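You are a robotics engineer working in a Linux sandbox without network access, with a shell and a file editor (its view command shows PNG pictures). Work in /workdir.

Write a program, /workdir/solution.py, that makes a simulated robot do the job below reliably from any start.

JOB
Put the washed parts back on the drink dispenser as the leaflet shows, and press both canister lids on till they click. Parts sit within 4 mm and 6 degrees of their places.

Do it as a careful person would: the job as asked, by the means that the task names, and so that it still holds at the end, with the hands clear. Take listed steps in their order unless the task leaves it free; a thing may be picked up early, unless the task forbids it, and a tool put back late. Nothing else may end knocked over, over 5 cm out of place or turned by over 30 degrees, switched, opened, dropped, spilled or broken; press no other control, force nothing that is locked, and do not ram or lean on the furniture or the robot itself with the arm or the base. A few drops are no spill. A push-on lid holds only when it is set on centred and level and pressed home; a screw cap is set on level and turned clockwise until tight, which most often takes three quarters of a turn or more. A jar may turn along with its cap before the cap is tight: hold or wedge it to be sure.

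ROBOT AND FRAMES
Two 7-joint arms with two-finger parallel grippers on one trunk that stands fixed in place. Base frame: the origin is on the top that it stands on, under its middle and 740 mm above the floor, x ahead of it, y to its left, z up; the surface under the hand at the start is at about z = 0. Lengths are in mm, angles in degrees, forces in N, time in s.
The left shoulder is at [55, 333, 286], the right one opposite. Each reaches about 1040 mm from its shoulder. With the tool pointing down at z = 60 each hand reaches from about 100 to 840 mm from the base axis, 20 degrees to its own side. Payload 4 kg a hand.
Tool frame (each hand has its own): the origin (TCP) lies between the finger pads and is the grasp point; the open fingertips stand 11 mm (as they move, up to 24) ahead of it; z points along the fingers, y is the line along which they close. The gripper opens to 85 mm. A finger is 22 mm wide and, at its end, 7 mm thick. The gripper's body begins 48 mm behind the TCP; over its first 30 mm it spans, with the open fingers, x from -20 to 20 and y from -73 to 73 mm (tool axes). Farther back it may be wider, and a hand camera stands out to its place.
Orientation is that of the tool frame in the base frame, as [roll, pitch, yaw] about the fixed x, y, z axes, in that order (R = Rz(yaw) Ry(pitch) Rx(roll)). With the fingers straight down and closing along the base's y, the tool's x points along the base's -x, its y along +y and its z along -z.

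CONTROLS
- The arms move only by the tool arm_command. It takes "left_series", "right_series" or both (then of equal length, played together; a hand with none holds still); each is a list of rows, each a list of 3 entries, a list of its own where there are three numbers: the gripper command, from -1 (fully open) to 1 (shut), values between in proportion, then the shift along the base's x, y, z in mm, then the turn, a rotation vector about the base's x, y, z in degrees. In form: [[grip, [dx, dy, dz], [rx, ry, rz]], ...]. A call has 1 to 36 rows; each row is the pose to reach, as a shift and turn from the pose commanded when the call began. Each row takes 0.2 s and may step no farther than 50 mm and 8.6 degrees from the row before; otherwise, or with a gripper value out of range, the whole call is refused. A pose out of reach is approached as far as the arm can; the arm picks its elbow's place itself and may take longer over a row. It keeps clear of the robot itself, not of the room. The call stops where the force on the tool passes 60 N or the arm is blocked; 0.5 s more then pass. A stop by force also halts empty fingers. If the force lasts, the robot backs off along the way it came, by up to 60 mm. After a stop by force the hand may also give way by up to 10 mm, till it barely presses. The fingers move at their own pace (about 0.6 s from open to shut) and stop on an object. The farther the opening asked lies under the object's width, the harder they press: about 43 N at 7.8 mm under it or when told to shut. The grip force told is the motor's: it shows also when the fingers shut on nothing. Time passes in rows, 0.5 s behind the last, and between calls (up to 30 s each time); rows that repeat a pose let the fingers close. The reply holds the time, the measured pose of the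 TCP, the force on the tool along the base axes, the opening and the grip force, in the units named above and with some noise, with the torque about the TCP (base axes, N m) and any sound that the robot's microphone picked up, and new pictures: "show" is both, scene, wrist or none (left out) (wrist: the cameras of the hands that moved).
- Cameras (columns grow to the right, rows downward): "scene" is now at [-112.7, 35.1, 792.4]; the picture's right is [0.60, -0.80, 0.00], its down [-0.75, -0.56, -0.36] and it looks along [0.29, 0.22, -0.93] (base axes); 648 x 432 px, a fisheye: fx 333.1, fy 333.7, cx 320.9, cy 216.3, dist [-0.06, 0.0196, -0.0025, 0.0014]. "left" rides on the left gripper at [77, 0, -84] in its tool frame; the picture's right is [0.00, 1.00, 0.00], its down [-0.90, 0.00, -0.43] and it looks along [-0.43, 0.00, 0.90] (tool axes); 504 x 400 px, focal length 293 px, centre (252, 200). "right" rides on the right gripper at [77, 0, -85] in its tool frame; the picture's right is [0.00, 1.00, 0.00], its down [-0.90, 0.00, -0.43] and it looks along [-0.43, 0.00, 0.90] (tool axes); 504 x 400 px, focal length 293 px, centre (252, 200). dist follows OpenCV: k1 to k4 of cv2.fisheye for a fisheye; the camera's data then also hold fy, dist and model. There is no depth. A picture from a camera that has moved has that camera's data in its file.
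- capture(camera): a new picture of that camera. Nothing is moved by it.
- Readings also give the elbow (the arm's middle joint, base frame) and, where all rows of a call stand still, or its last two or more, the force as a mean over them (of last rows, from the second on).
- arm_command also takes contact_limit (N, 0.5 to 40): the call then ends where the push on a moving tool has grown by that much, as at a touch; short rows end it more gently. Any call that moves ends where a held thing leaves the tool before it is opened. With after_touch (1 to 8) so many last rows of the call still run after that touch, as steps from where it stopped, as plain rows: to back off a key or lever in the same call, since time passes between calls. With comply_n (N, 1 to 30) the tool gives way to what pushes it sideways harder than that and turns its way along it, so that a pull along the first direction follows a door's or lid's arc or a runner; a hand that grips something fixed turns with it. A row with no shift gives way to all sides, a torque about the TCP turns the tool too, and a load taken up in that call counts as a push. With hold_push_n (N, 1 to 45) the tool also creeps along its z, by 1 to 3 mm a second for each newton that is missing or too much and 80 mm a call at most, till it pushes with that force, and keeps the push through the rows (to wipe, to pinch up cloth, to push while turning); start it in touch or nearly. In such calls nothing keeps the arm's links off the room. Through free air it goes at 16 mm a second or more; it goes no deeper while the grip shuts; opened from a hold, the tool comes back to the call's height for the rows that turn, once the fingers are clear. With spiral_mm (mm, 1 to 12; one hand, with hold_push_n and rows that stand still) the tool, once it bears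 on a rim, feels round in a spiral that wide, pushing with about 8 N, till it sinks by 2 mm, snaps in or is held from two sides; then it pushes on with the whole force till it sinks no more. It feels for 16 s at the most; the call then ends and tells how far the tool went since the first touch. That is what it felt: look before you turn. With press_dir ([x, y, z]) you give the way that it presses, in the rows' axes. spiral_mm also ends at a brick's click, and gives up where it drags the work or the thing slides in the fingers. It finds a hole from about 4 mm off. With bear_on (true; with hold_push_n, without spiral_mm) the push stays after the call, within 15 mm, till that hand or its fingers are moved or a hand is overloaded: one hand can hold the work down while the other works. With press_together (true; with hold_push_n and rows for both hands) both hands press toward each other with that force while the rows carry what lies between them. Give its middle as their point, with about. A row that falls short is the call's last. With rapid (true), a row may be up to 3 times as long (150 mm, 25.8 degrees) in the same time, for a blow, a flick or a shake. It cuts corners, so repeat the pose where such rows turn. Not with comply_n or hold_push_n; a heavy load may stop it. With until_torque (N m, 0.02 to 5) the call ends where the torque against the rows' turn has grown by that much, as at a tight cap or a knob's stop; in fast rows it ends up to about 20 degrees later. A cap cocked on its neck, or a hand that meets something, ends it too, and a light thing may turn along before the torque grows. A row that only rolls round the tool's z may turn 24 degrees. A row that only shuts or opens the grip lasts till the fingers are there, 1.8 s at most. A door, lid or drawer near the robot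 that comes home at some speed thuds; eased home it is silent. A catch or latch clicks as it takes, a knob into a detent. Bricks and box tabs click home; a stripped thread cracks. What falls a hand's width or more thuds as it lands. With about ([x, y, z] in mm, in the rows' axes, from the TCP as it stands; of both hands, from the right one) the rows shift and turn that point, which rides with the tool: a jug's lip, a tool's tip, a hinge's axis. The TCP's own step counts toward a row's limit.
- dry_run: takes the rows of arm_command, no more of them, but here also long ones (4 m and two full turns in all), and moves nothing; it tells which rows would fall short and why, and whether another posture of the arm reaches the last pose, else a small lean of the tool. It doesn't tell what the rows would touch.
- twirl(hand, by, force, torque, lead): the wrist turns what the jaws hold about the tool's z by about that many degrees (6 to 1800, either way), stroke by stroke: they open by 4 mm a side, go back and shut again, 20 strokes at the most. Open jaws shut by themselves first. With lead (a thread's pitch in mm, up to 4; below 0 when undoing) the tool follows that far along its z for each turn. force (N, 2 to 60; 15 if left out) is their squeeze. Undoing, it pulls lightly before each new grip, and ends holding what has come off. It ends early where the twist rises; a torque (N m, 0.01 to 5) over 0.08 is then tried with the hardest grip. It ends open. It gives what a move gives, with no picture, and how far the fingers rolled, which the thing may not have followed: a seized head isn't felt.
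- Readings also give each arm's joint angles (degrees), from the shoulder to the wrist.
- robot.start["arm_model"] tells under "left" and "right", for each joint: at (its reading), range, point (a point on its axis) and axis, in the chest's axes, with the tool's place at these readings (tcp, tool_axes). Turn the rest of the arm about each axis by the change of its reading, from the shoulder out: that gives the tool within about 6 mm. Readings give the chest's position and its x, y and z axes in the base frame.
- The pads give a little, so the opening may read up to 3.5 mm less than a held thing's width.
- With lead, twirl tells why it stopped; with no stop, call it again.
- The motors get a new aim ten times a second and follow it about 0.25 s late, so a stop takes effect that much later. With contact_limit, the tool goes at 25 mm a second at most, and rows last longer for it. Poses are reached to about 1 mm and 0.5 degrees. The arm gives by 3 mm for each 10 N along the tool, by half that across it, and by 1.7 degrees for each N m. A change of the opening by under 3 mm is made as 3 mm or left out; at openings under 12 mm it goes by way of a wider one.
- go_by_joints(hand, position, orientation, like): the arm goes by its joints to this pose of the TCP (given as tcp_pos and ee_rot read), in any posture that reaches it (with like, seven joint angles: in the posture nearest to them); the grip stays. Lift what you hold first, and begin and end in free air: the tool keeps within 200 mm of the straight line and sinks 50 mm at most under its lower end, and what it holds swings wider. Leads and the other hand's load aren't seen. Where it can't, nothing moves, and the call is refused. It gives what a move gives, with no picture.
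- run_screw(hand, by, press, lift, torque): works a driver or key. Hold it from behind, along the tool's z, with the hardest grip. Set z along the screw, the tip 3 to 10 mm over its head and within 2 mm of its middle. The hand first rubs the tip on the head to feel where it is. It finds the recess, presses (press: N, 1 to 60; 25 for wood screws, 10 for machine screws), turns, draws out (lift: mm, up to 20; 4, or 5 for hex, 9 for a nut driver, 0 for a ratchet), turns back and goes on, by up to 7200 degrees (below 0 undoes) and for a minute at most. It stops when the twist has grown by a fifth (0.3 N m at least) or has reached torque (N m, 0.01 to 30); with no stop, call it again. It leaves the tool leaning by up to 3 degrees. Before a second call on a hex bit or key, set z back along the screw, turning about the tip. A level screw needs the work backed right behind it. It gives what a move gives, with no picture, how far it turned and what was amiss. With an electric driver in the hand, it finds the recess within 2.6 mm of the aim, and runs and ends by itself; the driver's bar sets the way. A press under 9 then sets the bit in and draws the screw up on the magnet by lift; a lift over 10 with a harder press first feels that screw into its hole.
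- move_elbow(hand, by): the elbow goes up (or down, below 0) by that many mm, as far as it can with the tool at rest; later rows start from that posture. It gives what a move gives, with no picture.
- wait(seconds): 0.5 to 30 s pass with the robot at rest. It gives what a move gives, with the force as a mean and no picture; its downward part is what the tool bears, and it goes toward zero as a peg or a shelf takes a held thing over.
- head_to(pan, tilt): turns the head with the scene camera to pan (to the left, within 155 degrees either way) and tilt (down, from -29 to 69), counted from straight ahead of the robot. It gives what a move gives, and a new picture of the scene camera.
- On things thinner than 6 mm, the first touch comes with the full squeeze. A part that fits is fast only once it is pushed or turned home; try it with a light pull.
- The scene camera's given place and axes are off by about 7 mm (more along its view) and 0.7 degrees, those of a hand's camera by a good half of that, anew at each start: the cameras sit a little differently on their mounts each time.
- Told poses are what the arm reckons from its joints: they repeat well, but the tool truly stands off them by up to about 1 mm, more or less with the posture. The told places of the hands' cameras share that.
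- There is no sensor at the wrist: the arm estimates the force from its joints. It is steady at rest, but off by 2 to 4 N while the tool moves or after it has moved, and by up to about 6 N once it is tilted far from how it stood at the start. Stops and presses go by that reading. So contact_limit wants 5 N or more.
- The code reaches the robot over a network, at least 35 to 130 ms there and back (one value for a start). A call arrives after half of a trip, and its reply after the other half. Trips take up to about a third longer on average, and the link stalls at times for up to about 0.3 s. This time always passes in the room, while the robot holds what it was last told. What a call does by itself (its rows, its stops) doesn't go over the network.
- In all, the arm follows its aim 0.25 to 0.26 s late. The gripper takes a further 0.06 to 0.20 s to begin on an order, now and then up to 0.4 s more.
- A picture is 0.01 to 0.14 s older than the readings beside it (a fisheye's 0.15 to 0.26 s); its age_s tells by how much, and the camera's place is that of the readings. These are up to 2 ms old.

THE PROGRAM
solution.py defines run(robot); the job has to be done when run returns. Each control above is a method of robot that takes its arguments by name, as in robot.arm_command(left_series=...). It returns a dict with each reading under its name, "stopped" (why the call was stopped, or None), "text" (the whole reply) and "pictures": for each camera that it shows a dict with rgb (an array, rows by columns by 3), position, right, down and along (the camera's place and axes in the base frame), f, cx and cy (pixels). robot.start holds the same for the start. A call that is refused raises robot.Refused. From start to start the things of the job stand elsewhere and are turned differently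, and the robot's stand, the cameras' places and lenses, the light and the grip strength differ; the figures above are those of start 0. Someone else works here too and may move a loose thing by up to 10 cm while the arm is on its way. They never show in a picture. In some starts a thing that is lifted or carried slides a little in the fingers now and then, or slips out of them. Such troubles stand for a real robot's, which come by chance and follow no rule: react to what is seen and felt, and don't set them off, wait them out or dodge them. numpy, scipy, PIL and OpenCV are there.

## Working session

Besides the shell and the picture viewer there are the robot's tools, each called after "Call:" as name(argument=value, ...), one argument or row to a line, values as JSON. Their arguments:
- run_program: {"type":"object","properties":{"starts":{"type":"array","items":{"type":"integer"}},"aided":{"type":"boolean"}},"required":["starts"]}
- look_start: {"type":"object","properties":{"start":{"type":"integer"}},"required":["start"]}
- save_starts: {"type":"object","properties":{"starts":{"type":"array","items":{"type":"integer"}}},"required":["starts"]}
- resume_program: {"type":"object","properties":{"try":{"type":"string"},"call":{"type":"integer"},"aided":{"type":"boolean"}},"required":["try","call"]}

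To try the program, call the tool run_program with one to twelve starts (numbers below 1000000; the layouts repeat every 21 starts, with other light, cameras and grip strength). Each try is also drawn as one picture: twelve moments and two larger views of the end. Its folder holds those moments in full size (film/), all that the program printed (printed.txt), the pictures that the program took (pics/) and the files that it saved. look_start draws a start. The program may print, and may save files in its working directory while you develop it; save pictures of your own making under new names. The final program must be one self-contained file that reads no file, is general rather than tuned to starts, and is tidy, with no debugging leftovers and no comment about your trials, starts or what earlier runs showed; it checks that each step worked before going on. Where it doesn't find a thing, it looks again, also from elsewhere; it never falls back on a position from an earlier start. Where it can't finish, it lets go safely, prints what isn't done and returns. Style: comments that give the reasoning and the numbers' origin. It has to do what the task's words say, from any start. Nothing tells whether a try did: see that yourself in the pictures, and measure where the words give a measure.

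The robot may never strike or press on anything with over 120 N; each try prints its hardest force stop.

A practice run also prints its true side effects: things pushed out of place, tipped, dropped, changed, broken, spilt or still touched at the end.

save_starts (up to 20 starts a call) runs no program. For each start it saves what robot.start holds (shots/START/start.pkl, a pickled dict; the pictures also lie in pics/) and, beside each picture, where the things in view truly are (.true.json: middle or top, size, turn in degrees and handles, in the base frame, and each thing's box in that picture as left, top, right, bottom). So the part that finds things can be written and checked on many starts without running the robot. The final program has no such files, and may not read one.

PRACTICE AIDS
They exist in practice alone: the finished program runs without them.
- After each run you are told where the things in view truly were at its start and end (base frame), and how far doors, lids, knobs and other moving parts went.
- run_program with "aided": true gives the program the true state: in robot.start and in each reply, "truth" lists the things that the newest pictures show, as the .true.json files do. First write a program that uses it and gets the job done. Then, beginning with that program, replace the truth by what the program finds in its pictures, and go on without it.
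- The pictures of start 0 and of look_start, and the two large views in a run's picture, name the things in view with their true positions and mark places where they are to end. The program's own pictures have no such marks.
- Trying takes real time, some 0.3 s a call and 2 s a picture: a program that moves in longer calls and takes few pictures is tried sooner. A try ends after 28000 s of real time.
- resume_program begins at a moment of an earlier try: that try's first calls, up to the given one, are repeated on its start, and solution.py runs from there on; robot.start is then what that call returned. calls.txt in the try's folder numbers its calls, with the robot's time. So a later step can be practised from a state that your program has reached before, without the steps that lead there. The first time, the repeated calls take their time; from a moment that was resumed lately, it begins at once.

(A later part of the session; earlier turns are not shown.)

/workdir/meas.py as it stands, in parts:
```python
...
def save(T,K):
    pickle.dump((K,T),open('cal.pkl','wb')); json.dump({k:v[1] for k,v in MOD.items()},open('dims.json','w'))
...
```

View /workdir/runs/032_start117/film.png

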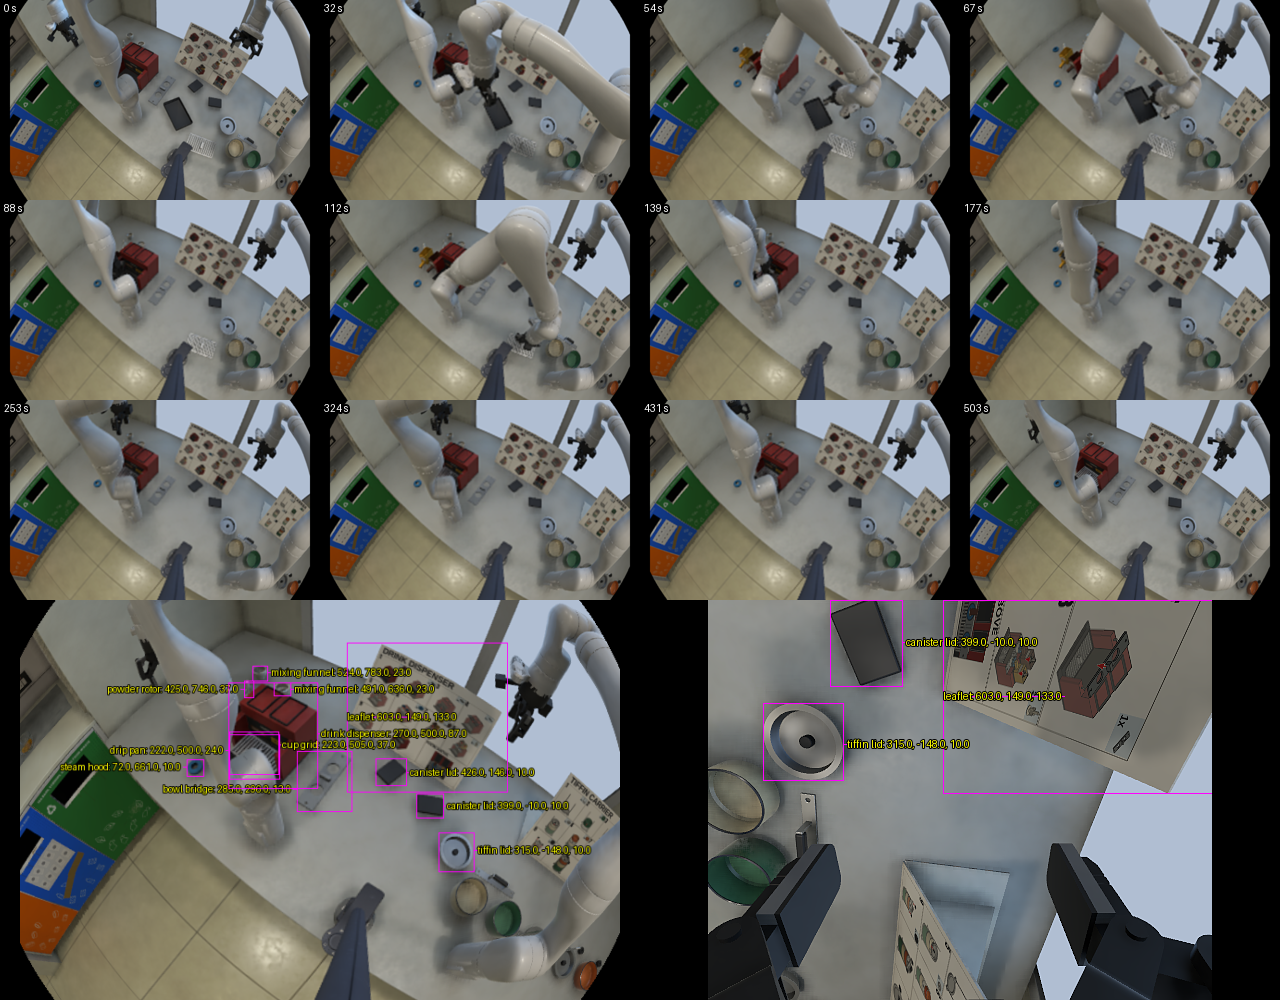

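```bash
cd /workdir && ls runs/032_start117 runs/032_start117/pics | head -120; cut -c1-220 runs/032_start117/calls.txt | head -110
```

```text
runs/032_start117:
calls.txt
film
film.png
pics
printed.txt
solution.py

runs/032_start117/pics:
000_left.json
000_left.png
000_right.json
000_right.png
000_scene.json
000_scene.png
003_left.json
003_left.png
006_right.json
006_right.png
012_left.json
012_left.png
022_left.json
022_left.png
025_left.json
025_left.png
027_left.json
027_left.png
036_left.json
036_left.png
041_left.json
041_left.png
043_left.json
043_left.png
049_left.json
049_left.png
057_left.json
057_left.png
060_left.json
060_left.png
062_left.json
062_left.png
072_left.json
072_left.png
075_left.json
075_left.png
077_left.json
077_left.png
079_left.json
079_left.png
081_left.json
081_left.png
086_left.json
086_left.png
090_left.json
090_left.png
091_left.json
091_left.png
097_left.json
097_left.png
098_left.json
098_left.png
101_left.json
101_left.png
102_left.json
102_left.png
105_left.json
105_left.png
106_left.json
106_left.png
109_left.json
109_left.png
110_left.json
110_left.png
113_left.json
113_left.png
114_left.json
114_left.png
117_left.json
117_left.png
118_left.json
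118_left.png
121_left.json
121_left.png
122_left.json
122_left.png
125_left.json
125_left.png
126_left.json
126_left.png
129_left.json
129_left.png
1 16.5 s go_by_joints
2 16.6 s capture
3 24.3 s go_by_joints
4 24.4 s capture
5 31.5 s arm_command
6 35.5 s go_by_joints
7 39.5 s go_by_joints
8 39.6 s capture
9 42.5 s go_by_joints
10 44.4 s go_by_joints
11 46.2 s go_by_joints
12 48.2 s go_by_joints
13 51.0 s go_by_joints
14 53.7 s go_by_joints
15 55.3 s arm_command
16 55.4 s capture
17 60.3 s arm_command
18 60.4 s capture
19 62.0 s arm_command
20 62.1 s capture
21 64.0 s arm_command
22 66.5 s arm_command
23 69.1 s go_by_joints
24 71.3 s go_by_joints
25 73.5 s go_by_joints
26 76.1 s go_by_joints
27 76.2 s capture
28 77.3 s arm_command
29 78.9 s arm_command
30 79.8 s go_by_joints
31 79.9 s capture
32 83.4 s arm_command
33 83.5 s capture
34 87.8 s arm_command
35 88.9 s wait
36 91.0 s arm_command
37 92.8 s arm_command
38 92.8 s capture
39 95.9 s go_by_joints
40 98.3 s go_by_joints
41 100.9 s go_by_joints
42 103.5 s go_by_joints
43 105.0 s arm_command
44 105.1 s capture
45 112.0 s arm_command
46 112.1 s capture
47 113.8 s arm_command
48 113.8 s capture
49 115.7 s arm_command
50 119.1 s arm_command
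51 121.6 s go_by_joints
52 124.0 s go_by_joints
53 126.2 s go_by_joints
54 128.6 s go_by_joints
55 131.3 s go_by_joints
56 131.4 s capture
57 138.7 s arm_command
58 138.8 s capture
59 140.5 s arm_command
60 140.6 s capture
61 142.4 s arm_command
62 142.5 s capture
63 144.9 s arm_command
64 145.0 s capture
65 146.7 s arm_command
66 148.2 s arm_command
67 149.0 s arm_command
68 149.1 s capture
69 151.5 s arm_command
70 154.9 s arm_command
71 155.0 s capture
72 177.0 s capture
73 181.6 s go_by_joints
74 185.1 s go_by_joints
75 187.1 s arm_command
76 187.2 s capture
77 217.3 s capture
78 222.7 s go_by_joints
79 222.8 s capture
80 252.9 s capture
81 258.2 s go_by_joints
82 258.3 s capture
83 288.4 s capture
84 293.9 s go_by_joints
85 293.9 s capture
86 324.0 s capture
87 329.7 s go_by_joints
88 329.8 s capture
89 359.9 s capture
90 365.3 s go_by_joints
91 365.4 s capture
92 395.5 s capture
93 400.9 s go_by_joints
94 401.0 s capture
95 431.1 s capture
96 436.4 s go_by_joints
97 436.5 s capture
98 466.6 s capture
99 471.7 s go_by_joints
100 471.8 s capture
101 503.2 s go_by_joints
```

```bash
cd /workdir && wc -l src/*; cat src/h_job.py
```

```text
   199 src/a_geom.py
   186 src/b_parts.py
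    77 src/c_arm.py
   251 src/d_vision.py
   265 src/e_plan.py
   146 src/f_body.py
   294 src/g_find.py
   372 src/h_job.py
    80 src/z_dev.py
  1870 total
# ---------------------------------------------------------------------------------- the job

TOUCH = 8  # N: a stop at this push is clear of the arm's 2 to 4 N of force error, and harms nothing
PRESSES = (32, 45)  # N: push fits go home under 6 to 30 N; 45 is the most that the arm will hold

# How a part may slide and pivot between the jaws, a little or a lot (tool frame), and sit amiss (its own frame).
TIPS = nudge([(x, 0, z, 0, turn, 0) for x in range(-3, 4) for z in range(-3, 9) for turn in range(-6, 7, 2)])
SWINGS = nudge([(x, 0, z, 0, turn, 0) for x in range(-8, 9, 2) for z in range(-6, 15, 2) for turn in range(-30, 31, 3)])
PERCHES = nudge([(x, y, z, a, b, 0) for x in range(-6, 7, 3) for y in range(-6, 7, 3) for z in range(3, 19, 3)
                 for a in range(-12, 13, 4) for b in range(-12, 13, 4)])
SPINS = at(yaw=np.arange(-44, 45, 2))
SLIDES = at(*np.mgrid[-4:5, -4:5].reshape(2, -1))  # rims are 3 wide, so a fit may catch on the wrong side of one
# Where to try a part that lands on a rim; the tightest seats have 1 mm of play to each side.
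PECKS = [(0, 0), (0, 0), (1.5, 0), (-1.5, 0), (0, 1.5), (0, -1.5), (1.5, 1.5), (-1.5, -1.5), (1.5, -1.5), (-1.5, 1.5)]


class Job:
    """Takes the leaflet's steps one by one."""

    def __init__(self, robot):
        self.body = Body(robot)
        self.room, self.scout = self.body.room, Scout(self.body)

    def plan(self, things, goal, rise=30):
        plans = [self.room.transfer(hand, thing, goal, rise) for thing in things for hand in self.body.hands]
        return min(filter(None, plans), key=lambda plan: plan.cost, default=None)

    def lose(self, thing):
        self.room.things.remove(thing)
        self.body.lost = thing

    def approach(self, hand, thing, way):
        """Goes down to a grasp, looking on the way whether the part still lies there; gives the way as it went."""
        body, kind, planned = self.body, thing.kind, thing.T
        others = [other for other in self.room.things if other is not thing]
        tools, freedom = np.array(way.tools), [1, 1, 0, 0, 0, 1] if thing.loose else [2] * 6
        for leg in (slice(0), slice(None, 1, -1), slice(1, None, -1)):  # at the top, 24 mm short, at the part
            if len(tools[leg]) and body.glide(hand, tools[leg], contact_limit=TOUCH):
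                self.room.snags.append((hand, tools[0]))
                body.back_out(hand, tools)
                raise Trouble(f"the hand did not get down to the {kind.name}")
            view, top = body.look(hand), not len(tools[leg])
            if top and thing.loose:
                there = self.scout.refresh(view, thing) or view.support(thing, others)[1] < 0.3  # or out of view
                thing.T = kind.nearest_turn(thing.T, planned)
                if self.room.gaps(hand, np.array(way.joints), [hand.width], without=thing)[:, 0].min() < 0:
                    raise Trouble(f"something has come to lie close to the {kind.name}")
            else:
                trial = Thing(kind, thing.T)
                fit([(trial, view)], {trial: freedom}, [5, 3, 2, 2, 1.5, 1.5], others)
                there = view.support(trial, others)[0] > 0.6 * kind.least
                thing.T = trial.T if there else thing.T
            if not there:
                self.room.snags.append((hand, tools[0]))  # if the view was at fault, another grasp gives another
                if top or not thing.loose:
                    self.lose(thing)
            if not (there and near(planned, thing.T, 6, 6)):
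                body.back_out(hand, tools)
                raise Trouble(f"the {kind.name} is not where it was")
            tools = begun_at(way, thing.T @ inv(planned) @ way.tools[0])
        return tools

    def take(self, plan):
        """Picks the part up and brings it out into free air."""
        body, hand, thing, grasp, way = self.body, plan.hand, plan.thing, plan.grasp, plan.reach
        body.travel(hand, way.joints[-1], way.joints)
        body.grip(hand, reaching(grasp.width)[1])
        tools = self.approach(hand, thing, way)
        body.grip(hand, 0)
        if not max(grasp.width - 4, 0.8) < hand.width < grasp.width + 3:
            body.grip(hand, reaching(grasp.width)[1])
            body.back_out(hand, tools)
            self.room.snags.append((hand, tools[0]))
            self.lose(thing)
            raise Trouble(f"the fingers did not close on the {thing.kind.name}")
        self.room.things.remove(thing)
        # The jaws centre the part and turn it square to them; what else the hand is off by stays.
        off = difference(np.eye(4), inv(hand.tool) @ tools[0]) * [1, 0, 1, 0, 1, 0]
        hand.load, hand.grasp, hand.grasped = Thing(thing.kind, nudge(off) @ inv(grasp.tool)), grasp, hand.width
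        stopped = body.glide(hand, begun_at(plan.take, tools[0])[1:])
        if stopped:
            raise Trouble(f"lifting the {thing.kind.name} {stopped}")

    def measure(self, hand, beneath=()):
        """One picture shows the held part and what it goes on, so that errors of the camera cancel."""
        view, load, tool = self.body.look(hand), hand.load, hand.tool
        part = Thing(load.kind, tool @ load.T)
        things = self.room.things + [part]
        closing = load.T[1, :3] ** 2  # the jaws fix all but sliding between them and pivoting about their line
        held, slid, pivoted = ([*(shift - (shift - 0.5) * closing), *(pivot * closing + 0.05)]
                               for shift, pivot in ((0.5, 0), (1, 0), (2, 2)))
        contact = at(z=fingertip(hand.width) - 5)
        sunk = shifted(part.T, np.arange(2, 13)[:, None] * [0, 0, -1])
        tipped, swung = (tool @ contact @ moves @ inv(hand.grasp.tool @ contact) for moves in (TIPS, SWINGS))
        # A pivot can always be bent to fit a little better, so it needs a clear lead, or a knock to explain it.
        surprises = [(sunk, slid, 0.03), (tipped, pivoted, 0.11), (swung, pivoted, 0.03 if hand.knocked else 0.16)]
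        if part.kind is ROTOR:  # its round stem may roll between the jaws
            surprises.append((part.T @ SPINS, [*held[:5], 3], 0.03))
        locate(view, part, things, held, surprises)
        load.T, hand.knocked = inv(tool) @ part.T, False
        self.register(view, beneath, things)

    def register(self, view, beneath, things):
        """Measures the dispenser, and then what sits on it; each camera places them a little differently."""
        freedom = [1, 1, 0, 0, 0, 0.3]
        for thing in beneath:
            before, whole = thing.T, thing is self.room.dispenser
            locate(view, thing, things, freedom, [(before @ SLIDES, freedom, 0.08 if whole else 0.2)])
            if view.evidence(thing, things) < 50:  # a sliver that shows past the load would only mislead
                thing.T = before
            elif whole:
                for other in things:
                    if other.seat is not None and other is not thing:
                        other.T = thing.T @ inv(before) @ other.T

    def lower(self, hand, way, goal, beneath, stages):
        """Brings the load down a way, measuring it again at some heights; tells whether it arrived."""
        body, start = self.body, hand.load.T

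        def aim(height=0):
            return shifted(hand.load.kind.nearest_turn(goal(), way.tools[0] @ start) @ inv(hand.load.T), (0, 0, height))

        def aligned(height):
            for _ in range(3):
                self.measure(hand, beneath)
                if not near(aim(), way.tools[0], 8, 5):  # the way was not planned for this
                    return False
                if near(hand.tool, aim(height), 0.7, 0.5):
                    break
                body.glide(hand, [aim(height)] * 2, contact_limit=TOUCH)
            return True

        self.measure(hand, beneath)
        if not near(aim(), way.tools[0], 8, 5):
            return False
        path = [T for T in begun_at(way, aim())[::-1] if T[2, 3] > aim(stages[0])[2, 3]]
        for height in stages:
            hand.knocked = bool(body.glide(hand, path + [aim(height)], contact_limit=TOUCH))
            if hand.knocked or not aligned(height):
                return False
            path = []
        # Where the part lands on a rim, it is lifted and tried again a little to each side.
        for count, (x, y) in enumerate(PECKS):
            aside = goal()[:3, :3] @ (x, y, 0)
            if count:
                lifted = shifted(hand.tool, (0, 0, 4))
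                body.glide(hand, [lifted, shifted(aim(lifted[2, 3] - aim()[2, 3]), aside)])
            body.glide(hand, [shifted(aim(-3), aside)], step=3, contact_limit=TOUCH)
            self.measure(hand, beneath)
            if not near(aim(), way.tools[0], 8, 5):
                return False
            if hand.tool[2, 3] - aim()[2, 3] < 2.5:
                return True
        return False

    def deliver(self, hand, way, goal, beneath=(), stages=(20,)):
        """Sets the load down at a goal and lets go. If it shifts in the jaws, the way there is planned anew."""
        body, kind = self.body, hand.load.kind
        for _ in range(3):
            body.travel(hand, way.joints[-1], way.joints)
            if self.lower(hand, way, goal, beneath, stages):
                thing, hand.load = Thing(kind, hand.tool @ hand.load.T), None
                self.room.things.append(thing)
                body.grip(hand, parting(hand.grasped)[1])
                body.glide(hand, begun_at(way, hand.tool)[1:])
                return thing
            self.room.snags.append((hand, way.tools[0]))
            body.back_out(hand, np.array(way.tools))
            way = self.room.way_to(hand, goal(), stages[0])
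            if way is None:
                break
        raise Trouble(f"the {kind.name} could not be set down")

    def let_down(self, hand):
        """Lowers the load till something bears it, and lets go; how it comes to rest is not known."""
        body, start = self.body, hand.tool
        body.glide(hand, [shifted(start, (0, 0, -start[2, 3]))], contact_limit=TOUCH)
        body.lost, hand.load = Thing(hand.load.kind, hand.tool @ hand.load.T), None
        body.grip(hand, parting(hand.grasped)[1])
        body.glide(hand, [start])

    def set_aside(self, hand):
        """Frees a hand by setting its load down on the counter: upright if it can, else as it is held."""
        kind, T = hand.load.kind, hand.tool @ hand.load.T
        places = [self.room.free_places(kind, rest, T[:3, 3]) for rest in (kind.rests[0], kind.nearest_rest(T))]
        for place in np.concatenate(places):
            way = self.room.way_to(hand, place, 30)
            if way:
                break
        else:
            raise Trouble(f"there is no place for the {kind.name}")
        try:
            self.deliver(hand, way, lambda: place).T = place
        except Trouble:
            if not hand.load or norm((hand.tool @ hand.load.T - place)[:2, 3]) > 60:
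                raise
            self.let_down(hand)  # it is over the place, but does not hang as it seems to

    def stopover(self, thing, goal, rest):
        """A plan that rests a part on the counter where another grasp takes it on, and that place."""
        kind, found = thing.kind, []
        self.room.things.remove(thing)
        for place in self.room.free_places(kind, rest, (thing.T[:3, 3] + goal[:3, 3]) / 2):
            first = self.plan([thing], place)
            second = first and self.plan([Thing(kind, place)], goal, kind.stages[0])
            if first and not second and rest is not kind.rests[0]:  # it will do if it can be stood up there
                second = self.plan([Thing(kind, place)], place @ inv(rest) @ at(yaw=180))
            if second:
                found.append((first.cost + second.cost, first, place))
                if len(found) == 6:
                    break
        self.room.things.append(thing)
        return min(found, key=lambda item: item[0], default=(0, None, None))[1:]

    def relay(self, thing, goal):
        """Moves a part that no single grasp brings to its goal; one that can't be stood up is turned as it lies."""
        kind = thing.kind
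        plan, place = self.stopover(thing, goal, kind.rests[0])
        if not plan and kind.nearest_rest(thing.T) is not kind.rests[0]:
            plan, place = self.stopover(thing, goal, kind.nearest_rest(thing.T))
        if not plan:
            if self.room.close is TIGHT:  # it may not lie as it seemed to
                self.lose(thing)
            self.room.close = TIGHT
            raise Trouble(f"no grasp takes the {kind.name} to its place")
        self.take(plan)
        self.deliver(plan.hand, plan.put, lambda: place).T = place

    def preview(self, plan, things):
        """Measures what a part will go on with the empty hand, from where it will bring the part."""
        self.body.grip(plan.hand, parting(plan.grasp.width)[1])
        self.body.travel(plan.hand, plan.put.joints[-1])
        view, planned = self.body.look(plan.hand), self.room.dispenser.T
        for _ in range(3):  # each round makes up for 5 mm or so, and the head's camera may have been off by 10
            self.register(view, things, self.room.things)
        if not near(planned, self.room.dispenser.T, 4, 2):
            raise Trouble("the dispenser does not stand quite where it seemed to")

    def fit_in(self, plan, seat, again):
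        """Takes a part to its seat, which is measured on what the part rests on."""
        body, hand, kind = self.body, plan.hand, plan.thing.kind
        beneath = [self.room.dispenser]
        beneath += [thing for thing in self.room.things if thing.kind in RESTS_ON.get(kind, ())
                    and thing.seat is not None and abs(thing.seat[0, 3] - seat[0, 3]) < 50]
        watched = beneath[:-1] if kind is GRID else beneath  # the grid hides the pan

        def goal():
            return beneath[-1].T @ inv(beneath[-1].seat) @ seat

        if (kind is PAN or again) and plan.thing.loose:  # the pan hides the dispenser
            self.preview(plan, beneath)
        self.take(plan)
        clicks = body.clicks
        try:
            thing = self.deliver(hand, plan.put, goal, [] if kind is PAN else watched, kind.stages)
        except Trouble:
            if not body.lost or norm((body.lost.T - goal())[:2, 3]) > 15:
                raise
            print(f"the {kind.name} slipped out over its seat")
            body.rise(hand)
            body.grip(hand, parting(plan.grasp.width)[1])
            thing, body.lost = Thing(kind, goal()), None
            self.room.things.append(thing)
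        self.inspect(hand, thing, seat)
        if kind is LID:
            self.press(hand, thing, clicks)
        thing.seat = seat

    def levelled(self, thing, seat):
        """The pose of a part that has sunk to its seat's height where it is, with the axes of the dispenser."""
        return at(*thing.T[:2, 3], seat[2, 3], yaw_of(thing.kind.nearest_turn(thing.T, self.room.dispenser.T)))

    def seated(self, thing, seat):
        """Whether a part has sunk into a seat; the lowest rim that it can be caught on is 6 high."""
        hull, level = thing.shape.hull, self.levelled(thing, seat)
        raised = (apply(thing.T, hull) - hull)[:, 2].max() - seat[2, 3]
        if abs(raised) > 4 or not near(self.room.dispenser.T @ seat, level, 6, 5):
            return False
        thing.T = level
        return True

    def inspect(self, hand, thing, seat):
        """Looks whether a part that was let go is there, and has sunk into its seat."""
        view, kind, things = self.body.look(hand), thing.kind, self.room.things
        thing.T = self.levelled(thing, seat)
        locate(view, thing, things, [2, 2, 0, 0, 0, 2], [(thing.T @ PERCHES, [2] * 6, 0.1)])
        settle(thing, [view], things)
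        support, share = view.support(thing, things)
        if share > 0.3 and not (support > 0.85 * kind.least and view.has_colour(thing, things)):
            self.lose(thing)
            raise Trouble(f"the {kind.name} is not in its place")
        if not self.seated(thing, seat):
            raise Trouble(f"the {kind.name} does not sit in its place")

    def press(self, hand, lid, clicks):
        """Presses the lid's middle with the shut fingertips, till more than `clicks` clicks have been heard."""
        body, gate, R = self.body, hand.tool, hand.tool[:3, :3]
        body.grip(hand, 0)
        corner = R @ [11 * -np.sign(R[2, 0]) * (abs(R[2, 0]) > 0.1), 0, fingertip(0)]  # the lowest, if it leans
        touch = pose(R, apply(lid.T, np.array([0, 0, 19]))[0] - corner)
        body.glide(hand, [shifted(touch, (0, 0, 15)), shifted(touch, (0, 0, 1))], contact_limit=TOUCH)
        for force in PRESSES:
            body.rows(hand, [hand.tool] * 12, hold_push_n=force, press_dir=[0, 0, -1])
            if body.clicks > clicks:
                break
        body.rows(hand, [shifted(hand.tool, (0, 0, z)) for z in (20, 35)])  # the arm gave by up to 14 mm
        body.glide(hand, [gate])
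        if body.clicks == clicks:
            raise Trouble("the lid did not click")

    def free_hands(self):
        for hand in self.body.hands:
            self.body.rise(hand)
            if hand.load:
                self.set_aside(hand)

    def step(self, kind, seat):
        """One step of the leaflet; tells whether it is done. After any trouble, it goes on from what is then known."""
        self.room.close = CLOSE
        for attempt in range(12):
            try:
                self.free_hands()
                if self.body.lost:
                    lost, self.body.lost = self.body.lost, None
                    found = self.scout.recover(lost, seat)
                    if found and found.kind is not LID and self.seated(found, seat):  # it fell right into place
                        found.seat = seat
                        return True
                things = [thing for thing in self.room.things if thing.kind is kind and thing.seat is None]
                if not things:
                    self.scout.survey()
                    if kind in self.scout.missing(self.room.things):
                        print(f"the {kind.name} is not to be seen")
                        return False
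                    continue
                things = [thing for thing in things if not thing.loose] or things  # one that lies amiss comes first
                goal = self.room.dispenser.T @ seat
                plan = self.plan(things, goal, kind.stages[0])
                if plan:
                    self.fit_in(plan, seat, attempt > 0)
                    return True
                self.relay(min(things, key=lambda thing: norm(thing.T[:3, 3] - goal[:3, 3])), goal)
            except (Trouble, self.body.robot.Refused) as trouble:
                print(trouble)
        return False

    def stand_back(self):
        """Ends with both hands empty and away from the dispenser."""
        body = self.body
        with suppress(Trouble, body.robot.Refused):
            self.free_hands()
        for hand in body.hands:
            with suppress(Trouble, body.robot.Refused):
                if hand.load:
                    self.let_down(hand)
                if self.room.dispenser and norm((hand.tool - self.room.dispenser.T)[:2, 3]) < 220:
                    spots = body.parking(hand, 50)
                    apart = norm((hand.arm.forward(spots)[0] - self.room.dispenser.T)[:, :2, 3], axis=1)
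                    body.park(hand, spots[apart > 220])


def run(robot):
    job, steps = Job(robot), list(STEPS)
    try:
        job.scout.find_all()
        while steps and job.step(*steps[0]):
            steps.pop(0)
    except (Trouble, robot.Refused) as trouble:
        print(trouble)
    finally:
        job.stand_back()
        print("Not done: " + ", ".join(kind.name for kind, _ in steps) if steps else "All parts are in place.")
```

```bash
cd /workdir && cat mont.py | head -30; python3 - <<'E'
from PIL import Image, ImageDraw
names=['041','043','049','060','062','072','075','077','079','081','086','090']
im=Image.new('RGB',(504*4,400*3))
for i,n in enumerate(names):
    p=Image.open(f'/workdir/runs/032_start117/pics/{n}_left.png').convert('RGB')
    ImageDraw.Draw(p).text((5,5),n,fill=(255,255,0))
    im.paste(p,(504*(i%4),400*(i//4)))
im.save('/workdir/v/s117.png')
E
```

```text
import sys,cv2,numpy as np
def mont(files,out,cols=3,scale=1.0,labels=None):
    ims=[cv2.imread(f) if isinstance(f,str) else f for f in files]
    h=max(i.shape[0] for i in ims);w=max(i.shape[1] for i in ims)
    rows=(len(ims)+cols-1)//cols
    M=np.zeros((rows*h,cols*w,3),np.uint8)
    for k,i in enumerate(ims):
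        i=i.copy()
        lab=labels[k] if labels else (files[k].split('/')[-1] if isinstance(files[k],str) else str(k))
        cv2.putText(i,str(lab),(5,18),0,0.55,(0,255,255),1)
        M[k//cols*h:k//cols*h+i.shape[0],k%cols*w:k%cols*w+i.shape[1]]=i
    if scale!=1: M=cv2.resize(M,None,fx=scale,fy=scale,interpolation=cv2.INTER_AREA if scale<1 else cv2.INTER_CUBIC)
    cv2.imwrite(out,M)
if __name__=='__main__':
    mont(sys.argv[4:],sys.argv[1],int(sys.argv[2]),float(sys.argv[3]))
```

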